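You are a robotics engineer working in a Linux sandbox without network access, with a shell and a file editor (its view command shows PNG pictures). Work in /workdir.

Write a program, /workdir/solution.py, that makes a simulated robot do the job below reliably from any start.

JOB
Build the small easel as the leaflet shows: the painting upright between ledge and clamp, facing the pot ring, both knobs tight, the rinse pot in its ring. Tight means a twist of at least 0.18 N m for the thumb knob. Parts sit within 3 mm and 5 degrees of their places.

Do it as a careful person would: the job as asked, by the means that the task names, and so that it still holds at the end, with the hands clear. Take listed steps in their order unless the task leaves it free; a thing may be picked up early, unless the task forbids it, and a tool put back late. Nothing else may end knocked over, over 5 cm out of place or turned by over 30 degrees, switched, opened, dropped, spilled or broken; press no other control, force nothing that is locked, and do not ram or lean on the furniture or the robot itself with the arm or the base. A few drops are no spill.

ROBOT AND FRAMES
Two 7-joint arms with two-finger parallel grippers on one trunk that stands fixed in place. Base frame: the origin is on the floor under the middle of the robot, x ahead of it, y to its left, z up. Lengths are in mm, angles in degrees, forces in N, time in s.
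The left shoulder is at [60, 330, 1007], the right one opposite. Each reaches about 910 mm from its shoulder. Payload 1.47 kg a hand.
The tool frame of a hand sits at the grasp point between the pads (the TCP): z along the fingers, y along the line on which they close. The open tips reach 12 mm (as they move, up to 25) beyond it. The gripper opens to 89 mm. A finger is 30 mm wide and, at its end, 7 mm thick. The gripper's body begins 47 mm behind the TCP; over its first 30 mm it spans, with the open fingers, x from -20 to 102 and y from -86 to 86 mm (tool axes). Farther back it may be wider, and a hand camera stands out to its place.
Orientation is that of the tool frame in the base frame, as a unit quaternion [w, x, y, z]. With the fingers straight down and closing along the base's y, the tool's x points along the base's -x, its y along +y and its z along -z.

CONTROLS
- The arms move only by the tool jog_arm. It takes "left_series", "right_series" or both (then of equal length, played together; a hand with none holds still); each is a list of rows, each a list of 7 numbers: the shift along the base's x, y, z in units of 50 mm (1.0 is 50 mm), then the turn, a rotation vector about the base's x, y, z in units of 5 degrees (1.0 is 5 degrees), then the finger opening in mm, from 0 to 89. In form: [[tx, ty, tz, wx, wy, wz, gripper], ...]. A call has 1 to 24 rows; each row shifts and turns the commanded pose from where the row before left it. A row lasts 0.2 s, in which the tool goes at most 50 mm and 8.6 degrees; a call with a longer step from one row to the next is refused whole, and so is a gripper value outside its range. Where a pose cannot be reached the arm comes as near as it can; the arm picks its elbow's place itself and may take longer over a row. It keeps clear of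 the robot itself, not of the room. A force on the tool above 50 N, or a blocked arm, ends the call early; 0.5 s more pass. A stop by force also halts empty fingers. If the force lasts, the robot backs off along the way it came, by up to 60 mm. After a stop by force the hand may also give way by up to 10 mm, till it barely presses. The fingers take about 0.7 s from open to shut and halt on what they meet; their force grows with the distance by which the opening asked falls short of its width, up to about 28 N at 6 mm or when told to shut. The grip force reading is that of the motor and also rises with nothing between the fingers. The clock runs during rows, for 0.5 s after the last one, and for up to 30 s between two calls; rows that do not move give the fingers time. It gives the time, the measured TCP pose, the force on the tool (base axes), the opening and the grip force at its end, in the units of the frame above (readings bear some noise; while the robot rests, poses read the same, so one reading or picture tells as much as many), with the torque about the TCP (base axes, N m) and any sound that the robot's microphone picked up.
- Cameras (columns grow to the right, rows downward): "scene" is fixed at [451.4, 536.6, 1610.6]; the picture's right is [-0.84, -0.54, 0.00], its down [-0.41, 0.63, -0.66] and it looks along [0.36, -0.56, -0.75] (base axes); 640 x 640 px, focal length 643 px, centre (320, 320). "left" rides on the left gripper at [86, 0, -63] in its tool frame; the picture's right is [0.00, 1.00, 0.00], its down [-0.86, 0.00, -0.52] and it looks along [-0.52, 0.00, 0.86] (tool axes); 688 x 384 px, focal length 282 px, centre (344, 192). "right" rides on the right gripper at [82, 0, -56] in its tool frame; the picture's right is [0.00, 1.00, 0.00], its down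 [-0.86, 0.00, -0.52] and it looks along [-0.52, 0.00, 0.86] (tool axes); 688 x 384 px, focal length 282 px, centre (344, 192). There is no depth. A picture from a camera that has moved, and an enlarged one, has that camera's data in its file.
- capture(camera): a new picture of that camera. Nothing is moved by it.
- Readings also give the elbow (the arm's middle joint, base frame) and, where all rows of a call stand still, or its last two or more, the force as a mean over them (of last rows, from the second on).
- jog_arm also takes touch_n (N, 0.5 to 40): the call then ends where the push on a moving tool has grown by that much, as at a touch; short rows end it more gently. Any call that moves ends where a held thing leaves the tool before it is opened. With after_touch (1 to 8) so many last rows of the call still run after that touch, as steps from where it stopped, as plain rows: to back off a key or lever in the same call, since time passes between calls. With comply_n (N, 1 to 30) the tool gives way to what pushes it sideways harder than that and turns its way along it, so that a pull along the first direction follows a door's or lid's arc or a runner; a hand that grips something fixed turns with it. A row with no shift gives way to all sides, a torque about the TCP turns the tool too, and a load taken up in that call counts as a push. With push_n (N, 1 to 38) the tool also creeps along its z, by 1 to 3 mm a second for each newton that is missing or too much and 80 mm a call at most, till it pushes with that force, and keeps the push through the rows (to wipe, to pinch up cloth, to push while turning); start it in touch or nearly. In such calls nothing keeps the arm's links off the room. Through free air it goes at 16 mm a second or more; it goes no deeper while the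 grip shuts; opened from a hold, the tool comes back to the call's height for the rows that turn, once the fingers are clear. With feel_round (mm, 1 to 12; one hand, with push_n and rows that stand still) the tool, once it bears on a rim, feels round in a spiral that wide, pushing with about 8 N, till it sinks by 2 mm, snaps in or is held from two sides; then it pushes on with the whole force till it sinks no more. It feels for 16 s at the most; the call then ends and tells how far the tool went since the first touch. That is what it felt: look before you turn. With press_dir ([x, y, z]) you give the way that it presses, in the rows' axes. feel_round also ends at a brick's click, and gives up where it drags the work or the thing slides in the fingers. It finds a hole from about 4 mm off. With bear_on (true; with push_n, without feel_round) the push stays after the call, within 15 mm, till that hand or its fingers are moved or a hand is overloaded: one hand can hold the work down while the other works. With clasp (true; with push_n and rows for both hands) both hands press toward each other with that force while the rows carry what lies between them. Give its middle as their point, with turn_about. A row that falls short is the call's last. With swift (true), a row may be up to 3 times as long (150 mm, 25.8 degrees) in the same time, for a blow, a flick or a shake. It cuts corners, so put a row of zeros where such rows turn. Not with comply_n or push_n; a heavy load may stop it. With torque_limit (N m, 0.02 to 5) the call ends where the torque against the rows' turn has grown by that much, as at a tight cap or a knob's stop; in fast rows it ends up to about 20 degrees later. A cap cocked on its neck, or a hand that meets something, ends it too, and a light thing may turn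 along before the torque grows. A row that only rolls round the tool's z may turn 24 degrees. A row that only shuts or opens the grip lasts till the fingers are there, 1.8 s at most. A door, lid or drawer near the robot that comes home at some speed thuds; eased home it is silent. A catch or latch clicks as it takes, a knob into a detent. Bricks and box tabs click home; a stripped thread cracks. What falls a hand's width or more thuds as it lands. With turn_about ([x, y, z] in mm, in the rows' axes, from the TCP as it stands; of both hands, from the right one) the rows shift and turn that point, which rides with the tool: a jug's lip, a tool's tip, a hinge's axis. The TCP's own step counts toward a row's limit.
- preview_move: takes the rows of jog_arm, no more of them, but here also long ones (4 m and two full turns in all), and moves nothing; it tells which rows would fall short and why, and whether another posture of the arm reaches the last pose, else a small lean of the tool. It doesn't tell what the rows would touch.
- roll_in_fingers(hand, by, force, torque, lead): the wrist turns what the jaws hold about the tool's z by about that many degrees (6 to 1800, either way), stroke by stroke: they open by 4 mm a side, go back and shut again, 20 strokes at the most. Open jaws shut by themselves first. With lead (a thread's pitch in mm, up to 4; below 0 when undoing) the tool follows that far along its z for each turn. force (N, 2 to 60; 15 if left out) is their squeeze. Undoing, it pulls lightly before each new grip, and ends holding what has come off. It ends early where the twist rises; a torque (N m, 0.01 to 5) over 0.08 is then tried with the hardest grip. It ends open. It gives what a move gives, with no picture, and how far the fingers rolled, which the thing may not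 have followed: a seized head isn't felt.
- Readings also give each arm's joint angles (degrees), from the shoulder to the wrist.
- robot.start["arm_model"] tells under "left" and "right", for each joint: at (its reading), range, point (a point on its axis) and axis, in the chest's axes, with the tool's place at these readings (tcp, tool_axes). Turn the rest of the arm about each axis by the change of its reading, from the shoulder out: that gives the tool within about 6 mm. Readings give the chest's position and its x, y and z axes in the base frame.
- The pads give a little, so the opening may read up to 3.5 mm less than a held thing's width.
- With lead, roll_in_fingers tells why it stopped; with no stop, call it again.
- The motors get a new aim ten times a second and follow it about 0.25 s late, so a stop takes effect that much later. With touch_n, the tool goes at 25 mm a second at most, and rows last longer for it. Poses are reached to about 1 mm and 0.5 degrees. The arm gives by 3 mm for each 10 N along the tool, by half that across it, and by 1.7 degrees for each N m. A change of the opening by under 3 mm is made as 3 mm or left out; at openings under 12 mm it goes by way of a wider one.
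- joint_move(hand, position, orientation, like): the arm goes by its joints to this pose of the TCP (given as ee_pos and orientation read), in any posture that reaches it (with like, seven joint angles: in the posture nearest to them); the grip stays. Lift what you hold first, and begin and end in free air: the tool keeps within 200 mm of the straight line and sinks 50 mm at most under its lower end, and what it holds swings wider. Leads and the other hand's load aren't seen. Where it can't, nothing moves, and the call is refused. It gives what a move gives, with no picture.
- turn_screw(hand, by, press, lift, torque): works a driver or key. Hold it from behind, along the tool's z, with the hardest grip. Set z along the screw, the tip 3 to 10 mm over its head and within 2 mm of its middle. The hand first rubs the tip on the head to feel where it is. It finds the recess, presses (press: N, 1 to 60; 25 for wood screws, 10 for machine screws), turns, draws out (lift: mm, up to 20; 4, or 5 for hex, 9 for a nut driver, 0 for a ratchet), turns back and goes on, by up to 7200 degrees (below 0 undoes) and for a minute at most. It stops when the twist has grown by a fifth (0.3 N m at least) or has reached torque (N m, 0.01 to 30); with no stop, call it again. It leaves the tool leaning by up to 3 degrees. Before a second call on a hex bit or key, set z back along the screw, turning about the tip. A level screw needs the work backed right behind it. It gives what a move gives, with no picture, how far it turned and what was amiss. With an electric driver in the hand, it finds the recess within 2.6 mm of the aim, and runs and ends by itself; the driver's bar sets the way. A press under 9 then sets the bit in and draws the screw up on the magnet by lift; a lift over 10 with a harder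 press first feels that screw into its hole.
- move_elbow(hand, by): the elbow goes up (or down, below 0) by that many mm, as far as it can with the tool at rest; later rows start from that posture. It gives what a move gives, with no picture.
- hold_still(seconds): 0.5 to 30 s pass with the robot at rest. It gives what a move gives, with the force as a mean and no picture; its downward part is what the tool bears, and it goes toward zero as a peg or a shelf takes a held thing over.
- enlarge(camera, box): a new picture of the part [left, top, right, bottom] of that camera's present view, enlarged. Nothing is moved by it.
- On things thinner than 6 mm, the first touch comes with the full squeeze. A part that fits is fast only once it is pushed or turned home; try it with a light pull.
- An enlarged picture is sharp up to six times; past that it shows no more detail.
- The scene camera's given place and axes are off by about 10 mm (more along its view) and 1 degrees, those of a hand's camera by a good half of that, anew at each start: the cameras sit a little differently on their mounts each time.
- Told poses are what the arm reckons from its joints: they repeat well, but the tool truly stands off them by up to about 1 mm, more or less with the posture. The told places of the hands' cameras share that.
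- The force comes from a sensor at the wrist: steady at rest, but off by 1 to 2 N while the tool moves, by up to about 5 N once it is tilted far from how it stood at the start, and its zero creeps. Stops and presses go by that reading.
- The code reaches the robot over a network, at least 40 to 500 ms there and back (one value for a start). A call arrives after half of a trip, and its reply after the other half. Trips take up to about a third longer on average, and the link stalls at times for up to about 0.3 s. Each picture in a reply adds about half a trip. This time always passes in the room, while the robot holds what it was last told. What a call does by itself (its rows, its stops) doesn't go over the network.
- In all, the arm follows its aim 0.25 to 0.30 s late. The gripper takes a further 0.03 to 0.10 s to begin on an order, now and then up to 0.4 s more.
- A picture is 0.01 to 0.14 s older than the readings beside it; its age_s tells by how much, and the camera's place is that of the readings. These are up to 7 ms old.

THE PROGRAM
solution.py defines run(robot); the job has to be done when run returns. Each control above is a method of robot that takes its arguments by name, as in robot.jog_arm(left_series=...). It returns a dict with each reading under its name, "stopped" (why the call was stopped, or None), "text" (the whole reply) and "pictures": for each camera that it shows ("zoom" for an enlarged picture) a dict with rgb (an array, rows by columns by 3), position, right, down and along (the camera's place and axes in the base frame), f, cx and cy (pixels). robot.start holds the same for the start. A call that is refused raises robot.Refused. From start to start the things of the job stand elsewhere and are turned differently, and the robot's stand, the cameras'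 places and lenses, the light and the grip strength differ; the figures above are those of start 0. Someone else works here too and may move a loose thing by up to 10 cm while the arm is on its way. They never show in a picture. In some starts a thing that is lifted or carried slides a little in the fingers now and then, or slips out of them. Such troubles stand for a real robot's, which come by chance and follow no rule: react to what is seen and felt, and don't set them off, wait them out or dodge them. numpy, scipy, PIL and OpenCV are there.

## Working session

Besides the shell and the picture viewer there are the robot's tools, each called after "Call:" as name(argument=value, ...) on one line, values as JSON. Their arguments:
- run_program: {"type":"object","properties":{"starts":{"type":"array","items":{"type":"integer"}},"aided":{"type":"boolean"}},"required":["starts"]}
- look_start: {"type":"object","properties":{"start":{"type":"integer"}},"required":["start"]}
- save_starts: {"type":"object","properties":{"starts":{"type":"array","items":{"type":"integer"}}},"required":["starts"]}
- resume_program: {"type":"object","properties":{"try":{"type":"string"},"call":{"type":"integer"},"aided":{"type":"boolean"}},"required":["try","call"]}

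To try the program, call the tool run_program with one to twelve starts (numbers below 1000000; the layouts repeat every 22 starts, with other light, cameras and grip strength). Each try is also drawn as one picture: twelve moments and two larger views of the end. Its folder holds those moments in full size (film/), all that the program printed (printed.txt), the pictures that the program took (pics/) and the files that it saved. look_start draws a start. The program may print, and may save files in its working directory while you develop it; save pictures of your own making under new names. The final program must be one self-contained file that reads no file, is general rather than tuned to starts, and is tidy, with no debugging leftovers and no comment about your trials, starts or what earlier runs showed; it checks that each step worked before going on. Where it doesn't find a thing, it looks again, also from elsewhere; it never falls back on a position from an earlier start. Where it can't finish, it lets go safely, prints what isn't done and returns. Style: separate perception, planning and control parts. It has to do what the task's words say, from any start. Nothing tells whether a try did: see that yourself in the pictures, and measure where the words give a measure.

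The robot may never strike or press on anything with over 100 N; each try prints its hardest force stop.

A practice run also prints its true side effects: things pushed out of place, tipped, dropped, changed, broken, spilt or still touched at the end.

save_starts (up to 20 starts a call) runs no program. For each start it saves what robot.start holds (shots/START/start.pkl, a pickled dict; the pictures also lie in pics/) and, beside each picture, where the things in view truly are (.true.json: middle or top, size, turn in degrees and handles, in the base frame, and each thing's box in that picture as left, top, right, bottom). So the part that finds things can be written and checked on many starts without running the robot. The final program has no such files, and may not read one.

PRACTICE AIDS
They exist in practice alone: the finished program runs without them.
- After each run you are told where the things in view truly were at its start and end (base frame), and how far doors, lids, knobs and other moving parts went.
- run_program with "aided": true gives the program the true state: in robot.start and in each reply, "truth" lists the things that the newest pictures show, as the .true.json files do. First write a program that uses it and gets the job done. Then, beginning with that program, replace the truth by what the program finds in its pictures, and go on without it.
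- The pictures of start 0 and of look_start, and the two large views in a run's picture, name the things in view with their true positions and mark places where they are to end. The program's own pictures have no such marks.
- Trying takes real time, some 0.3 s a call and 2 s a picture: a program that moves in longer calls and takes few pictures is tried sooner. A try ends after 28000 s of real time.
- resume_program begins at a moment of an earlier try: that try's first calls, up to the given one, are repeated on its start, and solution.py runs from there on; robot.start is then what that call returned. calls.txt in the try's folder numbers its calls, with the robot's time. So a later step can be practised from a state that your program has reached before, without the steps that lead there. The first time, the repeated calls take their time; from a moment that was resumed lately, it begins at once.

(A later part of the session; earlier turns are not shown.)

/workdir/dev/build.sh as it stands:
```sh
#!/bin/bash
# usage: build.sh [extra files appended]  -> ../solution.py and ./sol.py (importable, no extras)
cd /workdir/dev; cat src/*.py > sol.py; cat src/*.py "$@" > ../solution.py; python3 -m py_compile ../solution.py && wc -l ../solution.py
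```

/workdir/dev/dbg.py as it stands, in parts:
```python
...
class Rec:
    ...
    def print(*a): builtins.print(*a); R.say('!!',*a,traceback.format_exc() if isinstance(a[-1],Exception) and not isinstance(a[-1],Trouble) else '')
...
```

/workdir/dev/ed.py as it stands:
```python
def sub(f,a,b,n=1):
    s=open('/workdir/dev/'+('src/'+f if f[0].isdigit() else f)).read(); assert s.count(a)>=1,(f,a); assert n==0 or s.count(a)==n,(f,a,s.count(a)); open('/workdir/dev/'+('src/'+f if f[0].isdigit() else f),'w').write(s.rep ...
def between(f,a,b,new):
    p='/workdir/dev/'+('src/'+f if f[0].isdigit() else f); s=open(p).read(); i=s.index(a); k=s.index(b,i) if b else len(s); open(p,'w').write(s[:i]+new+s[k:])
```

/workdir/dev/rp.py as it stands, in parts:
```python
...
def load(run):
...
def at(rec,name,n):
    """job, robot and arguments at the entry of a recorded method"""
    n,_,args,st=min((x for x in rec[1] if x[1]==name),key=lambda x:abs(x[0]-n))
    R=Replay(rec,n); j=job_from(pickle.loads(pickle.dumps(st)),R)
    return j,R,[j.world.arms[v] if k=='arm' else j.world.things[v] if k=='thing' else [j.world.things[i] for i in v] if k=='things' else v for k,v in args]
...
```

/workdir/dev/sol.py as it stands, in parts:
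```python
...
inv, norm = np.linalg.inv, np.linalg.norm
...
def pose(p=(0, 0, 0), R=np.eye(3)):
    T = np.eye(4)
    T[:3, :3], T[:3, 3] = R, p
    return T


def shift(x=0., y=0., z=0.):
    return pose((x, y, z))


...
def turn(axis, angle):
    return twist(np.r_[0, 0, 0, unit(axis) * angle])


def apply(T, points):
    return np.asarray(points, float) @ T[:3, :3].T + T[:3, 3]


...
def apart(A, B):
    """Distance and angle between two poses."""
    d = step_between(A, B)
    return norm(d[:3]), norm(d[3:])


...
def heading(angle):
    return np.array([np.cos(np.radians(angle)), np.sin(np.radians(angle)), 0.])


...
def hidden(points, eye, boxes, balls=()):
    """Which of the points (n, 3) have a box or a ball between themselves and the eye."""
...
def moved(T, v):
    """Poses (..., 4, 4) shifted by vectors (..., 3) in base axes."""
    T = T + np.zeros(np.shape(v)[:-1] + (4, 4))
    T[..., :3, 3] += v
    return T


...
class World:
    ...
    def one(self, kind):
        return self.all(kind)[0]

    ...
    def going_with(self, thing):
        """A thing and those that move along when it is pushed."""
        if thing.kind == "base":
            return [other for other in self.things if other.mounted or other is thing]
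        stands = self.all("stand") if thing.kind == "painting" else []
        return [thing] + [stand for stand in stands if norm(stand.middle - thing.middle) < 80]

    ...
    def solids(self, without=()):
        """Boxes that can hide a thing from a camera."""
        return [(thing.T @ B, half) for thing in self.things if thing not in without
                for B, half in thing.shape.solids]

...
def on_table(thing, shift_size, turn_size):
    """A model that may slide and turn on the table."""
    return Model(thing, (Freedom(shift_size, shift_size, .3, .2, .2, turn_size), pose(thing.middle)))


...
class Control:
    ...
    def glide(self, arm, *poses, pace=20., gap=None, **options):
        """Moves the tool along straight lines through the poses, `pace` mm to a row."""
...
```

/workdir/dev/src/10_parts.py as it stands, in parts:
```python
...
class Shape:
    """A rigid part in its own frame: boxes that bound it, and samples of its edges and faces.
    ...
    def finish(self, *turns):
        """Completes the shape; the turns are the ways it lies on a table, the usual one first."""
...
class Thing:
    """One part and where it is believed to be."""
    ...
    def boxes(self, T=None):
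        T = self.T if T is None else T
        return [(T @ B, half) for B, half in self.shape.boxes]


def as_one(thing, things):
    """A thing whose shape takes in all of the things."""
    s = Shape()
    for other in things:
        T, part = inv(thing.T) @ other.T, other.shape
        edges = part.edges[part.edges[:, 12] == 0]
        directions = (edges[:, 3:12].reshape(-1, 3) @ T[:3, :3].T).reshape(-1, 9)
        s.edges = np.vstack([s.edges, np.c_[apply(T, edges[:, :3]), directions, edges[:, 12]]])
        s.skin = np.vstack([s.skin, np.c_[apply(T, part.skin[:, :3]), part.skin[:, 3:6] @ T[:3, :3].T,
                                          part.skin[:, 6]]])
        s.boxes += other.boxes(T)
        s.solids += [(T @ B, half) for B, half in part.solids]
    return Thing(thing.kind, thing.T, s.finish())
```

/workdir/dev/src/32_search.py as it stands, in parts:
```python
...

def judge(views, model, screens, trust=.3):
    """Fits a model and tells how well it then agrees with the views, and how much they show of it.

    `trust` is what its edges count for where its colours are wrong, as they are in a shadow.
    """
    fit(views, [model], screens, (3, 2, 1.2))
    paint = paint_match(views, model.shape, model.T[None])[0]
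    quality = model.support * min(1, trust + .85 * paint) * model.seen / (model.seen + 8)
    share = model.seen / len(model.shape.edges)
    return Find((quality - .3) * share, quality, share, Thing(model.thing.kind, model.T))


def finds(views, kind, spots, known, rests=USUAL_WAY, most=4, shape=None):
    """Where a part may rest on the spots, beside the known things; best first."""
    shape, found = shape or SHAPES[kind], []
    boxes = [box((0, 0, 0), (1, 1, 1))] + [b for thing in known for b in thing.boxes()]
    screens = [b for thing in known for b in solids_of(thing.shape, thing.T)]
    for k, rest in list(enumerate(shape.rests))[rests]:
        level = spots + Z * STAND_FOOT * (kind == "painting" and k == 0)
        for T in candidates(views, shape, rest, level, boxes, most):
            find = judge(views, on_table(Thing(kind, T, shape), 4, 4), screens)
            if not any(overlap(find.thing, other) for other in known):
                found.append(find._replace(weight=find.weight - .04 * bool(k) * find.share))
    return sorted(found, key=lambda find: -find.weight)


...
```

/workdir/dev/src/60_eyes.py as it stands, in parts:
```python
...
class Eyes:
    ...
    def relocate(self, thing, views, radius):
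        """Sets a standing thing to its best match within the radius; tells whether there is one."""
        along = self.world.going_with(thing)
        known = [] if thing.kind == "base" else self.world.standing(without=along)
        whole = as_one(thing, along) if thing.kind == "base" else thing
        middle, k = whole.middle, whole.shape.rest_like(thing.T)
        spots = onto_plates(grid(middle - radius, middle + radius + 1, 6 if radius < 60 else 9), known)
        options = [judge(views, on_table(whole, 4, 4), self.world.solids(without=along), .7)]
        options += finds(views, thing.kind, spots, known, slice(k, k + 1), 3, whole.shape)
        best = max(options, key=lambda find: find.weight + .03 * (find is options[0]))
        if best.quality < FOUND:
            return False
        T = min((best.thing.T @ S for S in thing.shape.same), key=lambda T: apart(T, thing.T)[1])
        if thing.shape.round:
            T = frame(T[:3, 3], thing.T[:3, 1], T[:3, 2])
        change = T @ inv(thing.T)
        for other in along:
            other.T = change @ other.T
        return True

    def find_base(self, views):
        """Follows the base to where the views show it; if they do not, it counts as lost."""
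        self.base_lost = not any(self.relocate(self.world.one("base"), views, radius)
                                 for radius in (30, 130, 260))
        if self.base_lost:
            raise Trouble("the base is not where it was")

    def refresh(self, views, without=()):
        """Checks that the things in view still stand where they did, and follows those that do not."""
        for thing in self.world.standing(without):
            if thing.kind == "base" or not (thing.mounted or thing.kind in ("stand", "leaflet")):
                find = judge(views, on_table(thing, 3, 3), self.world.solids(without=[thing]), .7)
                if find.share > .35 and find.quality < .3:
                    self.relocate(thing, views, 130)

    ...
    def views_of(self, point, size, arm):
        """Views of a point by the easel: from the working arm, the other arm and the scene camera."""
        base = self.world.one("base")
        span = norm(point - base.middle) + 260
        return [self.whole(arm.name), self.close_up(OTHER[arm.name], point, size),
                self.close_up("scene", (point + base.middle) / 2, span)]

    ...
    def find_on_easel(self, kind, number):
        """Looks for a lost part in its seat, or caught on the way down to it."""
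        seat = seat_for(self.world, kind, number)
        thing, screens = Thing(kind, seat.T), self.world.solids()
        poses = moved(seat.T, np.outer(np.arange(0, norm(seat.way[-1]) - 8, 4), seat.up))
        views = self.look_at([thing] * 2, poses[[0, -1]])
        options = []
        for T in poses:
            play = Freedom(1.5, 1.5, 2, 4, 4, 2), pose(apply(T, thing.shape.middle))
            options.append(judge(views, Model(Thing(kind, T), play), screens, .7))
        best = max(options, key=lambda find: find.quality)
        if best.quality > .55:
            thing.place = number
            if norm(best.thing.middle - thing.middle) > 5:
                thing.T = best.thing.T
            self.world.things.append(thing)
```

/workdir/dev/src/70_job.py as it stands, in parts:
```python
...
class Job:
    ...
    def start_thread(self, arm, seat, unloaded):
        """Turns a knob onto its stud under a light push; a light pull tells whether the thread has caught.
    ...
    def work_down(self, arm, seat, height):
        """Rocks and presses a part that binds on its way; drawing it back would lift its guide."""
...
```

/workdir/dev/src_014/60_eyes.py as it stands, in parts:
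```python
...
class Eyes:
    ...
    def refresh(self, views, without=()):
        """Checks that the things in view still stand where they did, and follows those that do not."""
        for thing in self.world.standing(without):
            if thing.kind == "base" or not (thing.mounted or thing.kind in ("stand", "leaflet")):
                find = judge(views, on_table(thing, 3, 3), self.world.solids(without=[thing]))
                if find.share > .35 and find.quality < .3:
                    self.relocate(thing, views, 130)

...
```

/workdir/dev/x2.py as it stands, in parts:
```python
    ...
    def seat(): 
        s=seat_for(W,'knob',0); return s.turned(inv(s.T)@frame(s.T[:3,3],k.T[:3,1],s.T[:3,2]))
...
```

View /tmp/a.png

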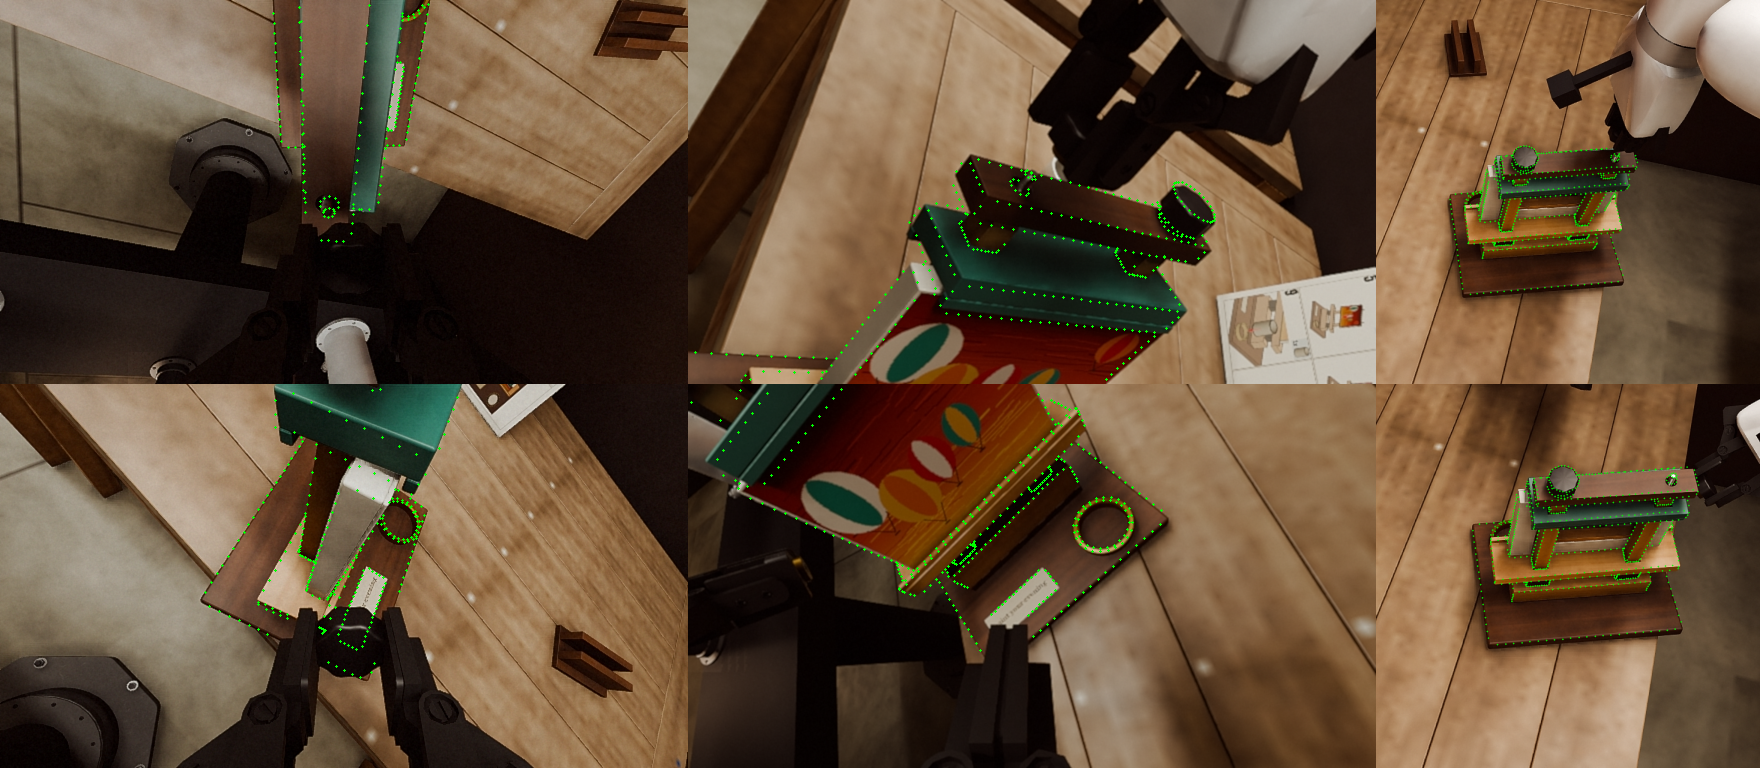

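```bash
cd /workdir/dev; export OMP_NUM_THREADS=1 OPENBLAS_NUM_THREADS=1; cat > /tmp/e.py <<'EOF'
from ed import *
between('10_parts.py','def as_one(',None,'''def as_one(thing, things, eyes):
    """A thing whose shape takes in all of the things, as far as most of the eyes see them."""
    s = Shape()
    for other in things:
        T, part = inv(thing.T) @ other.T, other.shape
        edges, R = part.edges[part.edges[:, 12] == 0], T[:3, :3].T
        directions = (edges[:, 3:12].reshape(-1, 3) @ R).reshape(-1, 9)
        s.edges = np.vstack([s.edges, np.c_[apply(T, edges[:, :3]), directions, edges[:, 12]]])
        s.skin = np.vstack([s.skin, np.c_[apply(T, part.skin[:, :3]), part.skin[:, 3:6] @ R, part.skin[:, 6]]])
        s.boxes += other.boxes(T)
        s.solids += [(T @ B, half) for B, half in part.solids]
    s.edges, s.skin = (
        rows[np.mean([hidden(rows[:, :3], eye, s.solids) for eye in apply(inv(thing.T), eyes)], 0) < .5]
        for rows in (s.edges, s.skin))
    return Thing(thing.kind, thing.T, s.finish())

''')
sub('60_eyes.py','''        whole = as_one(thing, along) if thing.kind == "base" else thing
''','''        built = thing.kind == "base" and len(along) > 1
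        whole = as_one(thing, along, [view.T[:3, 3] for view in views]) if built else thing
''')
EOF
PYTHONPATH=. python3 /tmp/e.py; ./build.sh dbg.py
cat > t37.py <<'EOF'
import rp,sys
from rp import *
oj=rp.judge; out=[]
def judge(views,m,*a):
    f=oj(views,m,*a); out.append((f.quality,m.support)); return f
rp.judge=judge
rng=np.random.default_rng(0); good=0; tot=0
for run in sys.argv[1:]:
  rec=load(run)
  ns=[x[0] for x in rec[1] if x[1]=='before_placing']
  for n in ns[1::3]:
    res=[]
    for size in (8,25,70):
        j,R,a=at(rec,'before_placing',n); e=j.eyes; W=j.world
        views=e.views_of(a[1],170,a[0]); b=W.one('base'); T0=b.T.copy()
        off=np.r_[heading(rng.uniform(0,360))[:2]*size,rng.uniform(-1,1)*size/3]
        D=shift(*off[:2])@pose(b.middle)@turn(Z,off[2])@inv(pose(b.middle))
        for t in W.going_with(b): t.T=D@t.T
        out.clear()
        try: e.find_base(views); d=apart(b.T,T0); ok=d[0]<2.5; res.append('%s %.1f q%.2f/%.2f'%('ok ' if ok else 'BAD',d[0],*max(out)))
        except Trouble as x: ok=False; res.append('--- q%.2f/%.2f sup%.2f'%(*max(out),max(s for _,s in out)))
        good+=ok; tot+=1
    print(run,n,a[0].held.kind,res,flush=True)
print(good,tot)
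EOF
(python3 t37.py 025_start50 025_start53 > /tmp/o1.txt &  python3 t37.py 025_start57 025_start61 > /tmp/o2.txt; wait); cat /tmp/o1.txt /tmp/o2.txt
```

```text
2673 ../solution.py
025_start50 99 mast ['ok  0.5 q0.65/0.87', 'ok  0.4 q0.63/0.88', 'ok  0.4 q0.62/0.87']
025_start50 172 spacer ['BAD 2.9 q0.72/0.80', 'BAD 2.9 q0.72/0.81', 'BAD 2.9 q0.72/0.80']
025_start50 242 clamp ['ok  2.1 q0.53/0.73', 'ok  2.1 q0.52/0.72', 'ok  2.0 q0.55/0.73']
025_start50 371 knob ['ok  2.2 q0.64/0.84', 'ok  2.1 q0.61/0.83', 'ok  2.4 q0.64/0.87']
025_start53 82 mast ['ok  0.4 q0.64/0.81', 'ok  0.4 q0.63/0.80', 'ok  0.4 q0.64/0.81']
025_start53 156 ledge ['ok  1.2 q0.68/0.76', 'ok  1.1 q0.69/0.77', 'ok  1.1 q0.66/0.77']
025_start53 208 clamp ['--- q0.44/0.58 sup0.58', '--- q0.44/0.59 sup0.59', 'ok  1.6 q0.45/0.59']
025_start53 311 knob ['ok  0.9 q0.54/0.66', 'ok  1.0 q0.54/0.68', 'ok  1.0 q0.51/0.68']
19 24
025_start57 98 mast ['ok  1.2 q0.59/0.74', 'ok  1.3 q0.57/0.72', 'ok  1.2 q0.58/0.71']
025_start57 177 spacer ['ok  0.9 q0.63/0.73', 'ok  1.4 q0.57/0.70', 'ok  0.8 q0.60/0.74']
025_start57 227 painting ['ok  0.4 q0.45/0.72', '--- q0.35/0.56 sup0.56', '--- q0.37/0.56 sup0.56']
025_start57 296 knob ['ok  1.4 q0.45/0.72', 'ok  0.9 q0.48/0.72', 'ok  1.1 q0.46/0.72']
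025_start57 373 knob ['ok  0.8 q0.63/0.75', 'ok  0.7 q0.64/0.76', 'ok  0.9 q0.63/0.80']
025_start61 84 mast ['ok  0.6 q0.66/0.93', 'ok  0.6 q0.66/0.93', 'ok  0.6 q0.65/0.92']
025_start61 157 ledge ['ok  0.5 q0.72/0.80', 'ok  0.5 q0.72/0.80', 'ok  0.5 q0.69/0.79']
025_start61 209 clamp ['ok  0.6 q0.55/0.78', 'ok  0.6 q0.54/0.77', 'ok  0.6 q0.54/0.76']
025_start61 319 knob ['ok  0.7 q0.61/0.78', 'ok  1.0 q0.61/0.80', 'ok  0.9 q0.58/0.80']
25 27
```

```bash
cd /workdir/dev; export OMP_NUM_THREADS=1 OPENBLAS_NUM_THREADS=1; cat > /tmp/e.py <<'EOF'
from ed import *
sub('32_search.py','most=4, shape=None):','most=4, shape=None, trust=.3):')
sub('32_search.py','on_table(Thing(kind, T, shape), 4, 4), screens)','on_table(Thing(kind, T, shape), 4, 4), screens, trust)')
sub('32_search.py','def judge(views, model, screens, trust=.3):','def judge(views, model, screens, trust=.7):')
sub('60_eyes.py','slice(k, k + 1), 3, whole.shape)','slice(k, k + 1), 3, whole.shape, .7 if built else .3)')
sub('60_eyes.py','without=along), .7)]','without=along))]')
sub('60_eyes.py','self.world.solids(without=[thing]), .7)','self.world.solids(without=[thing]))')
sub('60_eyes.py','play), screens, .7))','play), screens))')
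EOF
PYTHONPATH=. python3 /tmp/e.py; grep -n "judge(" src/*.py; ./build.sh dbg.py
(python3 t37.py 025_start53 > /tmp/o1.txt &  python3 t37.py 025_start57 > /tmp/o2.txt; wait); cat /tmp/o1.txt /tmp/o2.txt; ./build.sh dbg.py x5.py
```

```text
src/32_search.py:105:def judge(views, model, screens, trust=.7):
src/32_search.py:125:            find = judge(views, on_table(Thing(kind, T, shape), 4, 4), screens, trust)
src/60_eyes.py:146:        options = [judge(views, on_table(whole, 4, 4), self.world.solids(without=along))]
src/60_eyes.py:170:                find = judge(views, on_table(thing, 3, 3), self.world.solids(without=[thing]))
src/60_eyes.py:303:            options.append(judge(views, Model(Thing(kind, T), play), screens))
2673 ../solution.py
025_start53 82 mast ['ok  0.4 q0.80/0.81', 'ok  0.4 q0.80/0.81', 'ok  0.4 q0.78/0.79']
025_start53 156 ledge ['ok  1.2 q0.76/0.77', 'ok  1.2 q0.77/0.77', 'ok  1.0 q0.76/0.77']
025_start53 208 clamp ['ok  1.6 q0.58/0.59', 'ok  1.6 q0.58/0.59', 'ok  1.6 q0.58/0.59']
025_start53 311 knob ['ok  0.8 q0.62/0.63', 'ok  0.9 q0.65/0.65', 'ok  0.7 q0.74/0.75']
12 12
025_start57 98 mast ['ok  1.2 q0.73/0.74', 'ok  1.3 q0.71/0.72', 'ok  1.2 q0.70/0.71']
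025_start57 177 spacer ['ok  0.9 q0.72/0.73', 'ok  1.4 q0.69/0.70', 'ok  0.8 q0.73/0.74']
025_start57 227 painting ['ok  0.4 q0.71/0.72', 'BAD 2.8 q0.50/0.51', 'BAD 5.3 q0.55/0.56']
025_start57 296 knob ['ok  1.4 q0.71/0.72', 'ok  0.9 q0.71/0.72', 'ok  1.1 q0.71/0.72']
025_start57 373 knob ['ok  0.8 q0.74/0.75', 'ok  0.7 q0.75/0.76', 'ok  0.9 q0.79/0.80']
13 15
2710 ../solution.py
```

Call:
resume_program(try="025_start50", call=371, aided=true)

```text
start 50: the program ran to its end; ended at 1204 s after 255 calls; force stops 0; side effects: mast knob2 on the floor; picture: runs/028_start50/film.png
truly, at the start (base frame, mm): easel base middle [662.0, -101.0, 769.0], turned -87.0 degrees; easel mast middle [728.0, 61.0, 748.0], turned -94.0 degrees; spacer block middle [629.0, 219.0, 753.0], turned -124.0 degrees; easel mast middle [656.0, -252.0, 748.0], turned -90.0 degrees; spacer block middle [542.0, 308.0, 753.0], turned -114.0 degrees; canvas ledge middle [749.0, 140.0, 750.0], turned -8.0 degrees; balloon painting middle [809.0, -478.0, 813.0], turned -69.0 degrees; canvas clamp middle [616.0, -357.0, 750.0], turned 8.0 degrees; head rail middle [624.0, -476.0, 747.0], turned 21.0 degrees; rinse pot middle [731.0, 279.0, 765.0], turned -74.0 degrees; thumb knob middle [562.0, 117.0, 749.0], turned -118.0 degrees; thumb knob middle [769.0, 214.0, 749.0], turned -87.0 degrees
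truly, at the end (base frame, mm): easel base middle [599.0, -88.0, 769.0], turned 21.0 degrees; easel mast middle [533.0, -69.0, 889.0], turned 21.0 degrees; spacer block middle [641.0, -43.0, 807.0], turned -69.0 degrees; easel mast middle [635.0, -29.0, 889.0], turned 22.0 degrees; spacer block middle [538.0, -83.0, 807.0], turned -158.0 degrees; canvas ledge middle [591.0, -66.0, 832.0], turned 21.0 degrees; balloon painting middle [590.0, -64.0, 901.0], turned 21.0 degrees; canvas clamp middle [582.0, -42.0, 966.0], turned 21.0 degrees; head rail middle [576.0, -28.0, 1002.0], turned 21.0 degrees; rinse pot middle [731.0, 279.0, 765.0], turned -74.0 degrees; thumb knob middle [626.0, -6.0, 1017.0], turned -118.0 degrees; thumb knob middle [-7.0, -981.0, 9.0], turned 120.0 degrees
```

```bash
cd /workdir; grep -E "^(##|!!|==|END|  REF)" runs/028_start50/log.txt | cut -c1-220
```

```text
## tilt 0 none entered True [-0.17, 0.05, 7.38]
##   turned [0.05, -0.34, 7.42] -4.24 27.3
##   pulls [(7.34, -3.11), (7.38, -2.27), (7.38, -0.64), (7.48, 1.77), (10.57, 0.12), (11.71, 0.23)]
## tilt 0 turn entered True [-0.12, -0.26, 7.12]
##   turned [-0.28, 0.37, 6.57] -4.91 27.3
##   pulls [(6.54, -2.69), (6.54, -1.73), (6.46, 1.32), (7.18, 2.99), (8.47, 2.45), (10.42, 2.25)]
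##   back down [0.25, 0.16, 6.55] -1.91
##   turned back [0.2, 3.95, 7.52] -0.83
##   off [0.68, 4.07, 13.64] -0.2
## tilt 2 none entered True [-0.32, 0.56, 6.9]
##   turned [-0.06, 0.79, 6.87] -4.36 27.3
##   pulls [(6.91, -2.4), (6.95, -0.94), (7.06, 1.6), (8.34, 2.17), (9.51, 0.22), (11.75, -0.11)]
## tilt 2 nopush entered True [0.01, 0.0, 6.83]
##   turned [-0.12, -0.13, 6.13] -0.19 27.3
##   pulls [(6.35, 2.77), (7.8, 2.5), (8.94, 2.26), (10.24, 2.67), (11.66, 1.8), (13.42, 1.49)]
##   back down [-0.19, -0.34, 6.14] -2.82
##   turned back [0.81, -2.74, 6.77] -0.98
##   off [0.98, -2.64, 12.95] 0.26
## tilt 2 turn entered True [0.03, 0.34, 7.13]
##   turned [-0.27, 0.08, 6.36] -3.69 27.3
##   pulls [(6.42, -2.83), (6.5, -1.28), (6.57, 1.05), (7.38, 2.64), (8.63, 2.18), (10.79, 0.96)]
##   back down [-0.28, -0.13, 6.26] -3.15
##   turned back [1.17, -5.53, 6.95] -0.23
##   off [2.0, -5.27, 12.39] 0.29
## tilt -3 nopush entered True [0.35, -0.28, 7.42]
##   turned [-0.99, -0.03, 6.92] 0.35 27.3
##   pulls [(6.95, 3.04)]
##   back down [0.04, -0.21, 7.85] -2.1
##   turned back [2.14, 1.5, 9.21] 0.1
##   off [2.37, 1.68, 15.18] 0.2
## tilt -3 turn entered True [0.27, 0.07, 6.65]
##   turned [0.2, 0.77, 6.0] -4.59 27.3
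##   pulls [(6.07, -2.39), (5.95, -0.93), (6.15, 1.83), (7.54, 2.47), (9.16, 1.73), (9.13, 2.75)]
##   back down [0.17, 0.74, 6.01] -0.82
##   turned back [1.67, 7.04, 8.04] 0.56
##   off [1.46, 7.11, 13.68] 0.67
## tilt 5 nopush entered False [1.13, -1.21, 9.67]
## tilt 5 turn entered True [-0.17, 0.57, 8.94]
##   turned [0.61, -1.03, 8.44] -3.76 27.3
##   pulls [(8.45, -2.98), (8.51, -1.81), (8.96, 0.51), (9.31, -1.36), (12.71, -0.76), (13.61, -0.65)]
##   turned back [3.55, -7.34, 16.1] 0.29
##   off [2.98, -7.69, 21.59] 0.09
## tilt 0 real entered False [-0.14, -1.44, 11.47]
## real False [0.71, -1.15, 15.5]
## tight False
END t=1203 cpu 19 mem 253
```

```bash
cd /workdir; grep -E "^(#|!!|==|END|  REF)" runs/028_start50/log.txt | grep -v "^##  " | cut -c1-150 | tail -75
```

```text
# lower height 7.1 lateral [-0.1 -0.3] cpu 0.0
# feel_for_stud True cpu 0.0
## tilt 0 turn entered True [-0.12, -0.26, 7.12]
# before_placing knob [ 521.   -41.1 1047.1] err [-1.   0.9  1.1] yaw -64.7/-133.0 tilt 10.6/11 | bas:0.92/155 cla:0.91/262 led:0.99/111 pai:0.87/107 
# before_placing knob [ 523.7  -39.9 1048.6] err [-1.3  0.1  1.6] yaw -64.4/-133.0 tilt 11.2/11 | bas:0.88/150 cla:0.92/262 led:0.97/111 pai:0.93/106 
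# lower height 10.2 lateral [ 0.8 -0.4] cpu 0.0
# lower height 6.9 lateral [-0.3  0.6] cpu 0.0
# feel_for_stud True cpu 0.0
## tilt 2 none entered True [-0.32, 0.56, 6.9]
# before_placing knob [ 523.7  -39.8 1047.6] err [-1.3  0.2  1.6] yaw -64.6/-133.0 tilt 10.8/11 | bas:0.89/146 cla:0.91/260 led:0.96/111 pai:0.89/106 
# lower height 9.6 lateral [0.2 0.3] cpu 0.0
# lower height 6.8 lateral [0. 0.] cpu 0.0
# feel_for_stud True cpu 0.0
## tilt 2 nopush entered True [0.01, 0.0, 6.83]
# before_placing knob [ 523.4  -38.8 1047.9] err [-0.6  1.2  1.9] yaw -64.7/-133.0 tilt 10.7/11 | bas:0.95/144 cla:0.94/260 led:0.97/112 pai:0.96/103 
# lower height 10.3 lateral [0.4 0.4] cpu 0.0
# lower height 7.1 lateral [0.  0.3] cpu 0.0
# feel_for_stud True cpu 0.0
## tilt 2 turn entered True [0.03, 0.34, 7.13]
# before_placing knob [ 521.3  -40.7 1048.4] err [-0.7  0.3  2.4] yaw -64.4/-132.0 tilt 10.5/10 | bas:0.95/145 cla:0.87/267 led:0.97/111 pai:0.94/103 
# before_placing knob [ 517.3  -42.  1047.1] err [-0.7  0.   2.1] yaw -64.5/-132.0 tilt 11.0/11 | bas:0.94/144 cla:0.89/265 led:0.97/111 pai:0.95/103 
# lower height 10.4 lateral [-0.2  0.1] cpu 0.0
# lower height 7.4 lateral [ 0.4 -0.3] cpu 0.0
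# feel_for_stud True cpu 0.0
## tilt -3 nopush entered True [0.35, -0.28, 7.42]
# before_placing knob [ 516.8  -42.1 1046.8] err [-1.2  0.9  1.8] yaw -64.7/-133.0 tilt 10.8/11 | bas:0.94/147 cla:0.91/270 led:0.96/111 pai:0.94/102 
# lower height 9.6 lateral [-0.5  0.1] cpu 0.0
# lower height 6.6 lateral [0.3 0.1] cpu 0.0
# feel_for_stud True cpu 0.0
## tilt -3 turn entered True [0.27, 0.07, 6.65]
# before_placing knob [ 518.5  -41.5 1047.6] err [-0.5  0.5  1.6] yaw -64.7/-133.0 tilt 10.5/11 | bas:0.88/155 cla:0.87/256 led:0.95/112 pai:0.89/106 
# lower height 9.6 lateral [ 0.6 -0.1] cpu 0.0
# lower height 9.5 lateral [0.1 0.1] cpu 0.0
# lower height 9.5 lateral [0.5 0.2] cpu 0.0
# lower height 9.6 lateral [-0.5 -0.1] cpu 0.0
# lower height 9.4 lateral [ 0.3 -0.1] cpu 0.0
# lower height 9.4 lateral [-0.3 -0. ] cpu 0.0
# lower height 9.4 lateral [0.5 0.5] cpu 0.0
# lower height 9.7 lateral [-0.2  0. ] cpu 0.0
# lower height 9.3 lateral [0.6 0.2] cpu 0.0
# lower height 9.5 lateral [0.  0.2] cpu 0.0
# lower height 9.4 lateral [0.9 0.3] cpu 0.0
# lower height 9.6 lateral [-0.6 -0.5] cpu 0.0
# lower height 9.7 lateral [ 0.1 -0.2] cpu 0.0
# feel_for_stud False cpu 0.1
## tilt 5 nopush entered False [1.13, -1.21, 9.67]
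# before_placing knob [ 523.   -39.4 1048.5] err [-0.   0.6  1.5] yaw -64.5/-133.0 tilt 10.7/13 | bas:0.84/146 cla:0.93/259 led:0.96/111 pai:0.87/107 
# lower height 10.4 lateral [0.2 0.6] cpu 0.0
# lower height 10.5 lateral [-0.1  0. ] cpu 0.0
# lower height 10.4 lateral [0.2 0.2] cpu 0.0
# lower height 10.7 lateral [0.  0.1] cpu 0.0
# lower height 8.9 lateral [-0.4 -0.2] cpu 0.0
# feel_for_stud True cpu 0.0
## tilt 5 turn entered True [-0.17, 0.57, 8.94]
# before_placing knob [ 526.   -38.5 1048.6] err [1.  1.5 2.6] yaw -64.3/-134.0 tilt 10.9/16 | bas:0.87/138 cla:0.91/260 led:0.97/111 pai:0.90/105 mas
# lower height 11.4 lateral [0.4 0.1] cpu 0.0
# lower height 11.2 lateral [ 0.3 -0. ] cpu 0.0
# lower height 11.1 lateral [-0.1 -0.1] cpu 0.0
# lower height 11.4 lateral [0.  0.1] cpu 0.0
# lower height 11.0 lateral [-0.   0.2] cpu 0.0
# lower height 11.2 lateral [ 0.1 -0.5] cpu 0.0
# lower height 11.0 lateral [0.4 0.5] cpu 0.0
# lower height 11.0 lateral [-0.   0.2] cpu 0.0
# lower height 11.1 lateral [ 0.3 -0.3] cpu 0.0
# lower height 11.2 lateral [-0.5  0.4] cpu 0.0
# lower height 11.4 lateral [0.2 0. ] cpu 0.0
# lower height 11.3 lateral [ 0.1 -0.1] cpu 0.0
# lower height 11.5 lateral [-0.1  0.1] cpu 0.0
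# feel_for_stud False cpu 0.1
## tilt 0 real entered False [-0.14, -1.44, 11.47]
# start_thread False cpu 0.0
## real False [0.71, -1.15, 15.5]
# tighten False cpu 0.0
## tight False
END t=1203 cpu 19 mem 253
```

```bash
cd /workdir/dev; cat > /tmp/e.py <<'EOF'
from ed import *
between('70_job.py','    def start_thread(','    def work_down(','''    def start_thread(self, arm, seat, unloaded):
        """Turns a knob onto its stud under a light push; tells, by a pull, whether the thread has caught.

        `unloaded` is the force reading with the knob in the air.
        """
        def screw(angle, **options):
            self.control.rows(arm, [np.r_[0, 0, 0, -angle / 24 * seat.up, 0]] * 24, **options,
                              turn_about=(arm.held.T[:3, 3] - arm.T[:3, 3]).tolist())
        screw(165, push_n=4)
        down, pulls = arm.T, [0]
        while len(pulls) < 7 and pulls[-1] < 4.5:       # the loose mast may come up with the knob
            self.control.rows(arm, [np.r_[1.2 * seat.up, 0, 0, 0, 0]])
            pulls.append((unloaded - arm.force) @ seat.up)
        if np.mean(pulls[-2:]) < .7:
            screw(-195)
            return False
        self.control.glide(arm, moved(down, -2 * seat.up), pace=1.5, touch_n=6)
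        return True

''')
EOF
PYTHONPATH=. python3 /tmp/e.py; ./build.sh dbg.py; grep -h -E "slipped" ../runs/0[12][0-9]_start*/log.txt | sort | uniq -c; grep -L "DROP" ../runs/02[0-5]_start*/log.txt | wc -l
```

```text
2672 ../solution.py
      1     raise Trouble(f"the {arm.held.kind} slipped out of the {arm.name} hand")
      3 !! Trouble: the base slipped out of the left hand 
      3 !! Trouble: the base slipped out of the right hand 
      1 !! Trouble: the knob slipped out of the left hand 
      1 !! Trouble: the ledge slipped out of the left hand 
      2 !! Trouble: the mast slipped out of the left hand 
      2 !! Trouble: the pot slipped out of the right hand 
      1 !! Trouble: the spacer slipped out of the left hand
      1 !! Trouble: the spacer slipped out of the left hand 
      1 <run_path>.Trouble: the knob slipped out of the left hand
21
```

```bash
cd /workdir/dev; export OMP_NUM_THREADS=1 OPENBLAS_NUM_THREADS=1; cp -r src src_029; timeout 200 python3 f2.py 0 19 2>&1 | cut -c1-400; ./build.sh dbg.py
```

```text
The easel is built.
0 [605. -74.] 25 bas>:l13 mas:l3 mas:r2 spa:l2 spa:l3 led:l5 pai^30:r8 cla:r1 rai:r2 kno:l1 J7=-52 kno:l1 J7=-60 [relay pot 3s] pot>:l1[590.  80.] pot:r5 n:l1.2 n:l1.1 n:r0.9 n:r0.9 calls 222 sim 386 real 22
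The easel is built.
19 [ 605. -104.] 30 bas>:r1 mas:l2 mas:r2 spa:l2 spa:r2 led:l5 pai:r12 cla:r1 rai:r2 kno:l2 J7=-60 kno:l1 J7=-70 [relay pot 5s] pot>:l1[590.  60.] pot:r4 n:l1.2 n:r1.1 n:r0.9 n:r0.9 calls 223 sim 389 real 26
2672 ../solution.py
```

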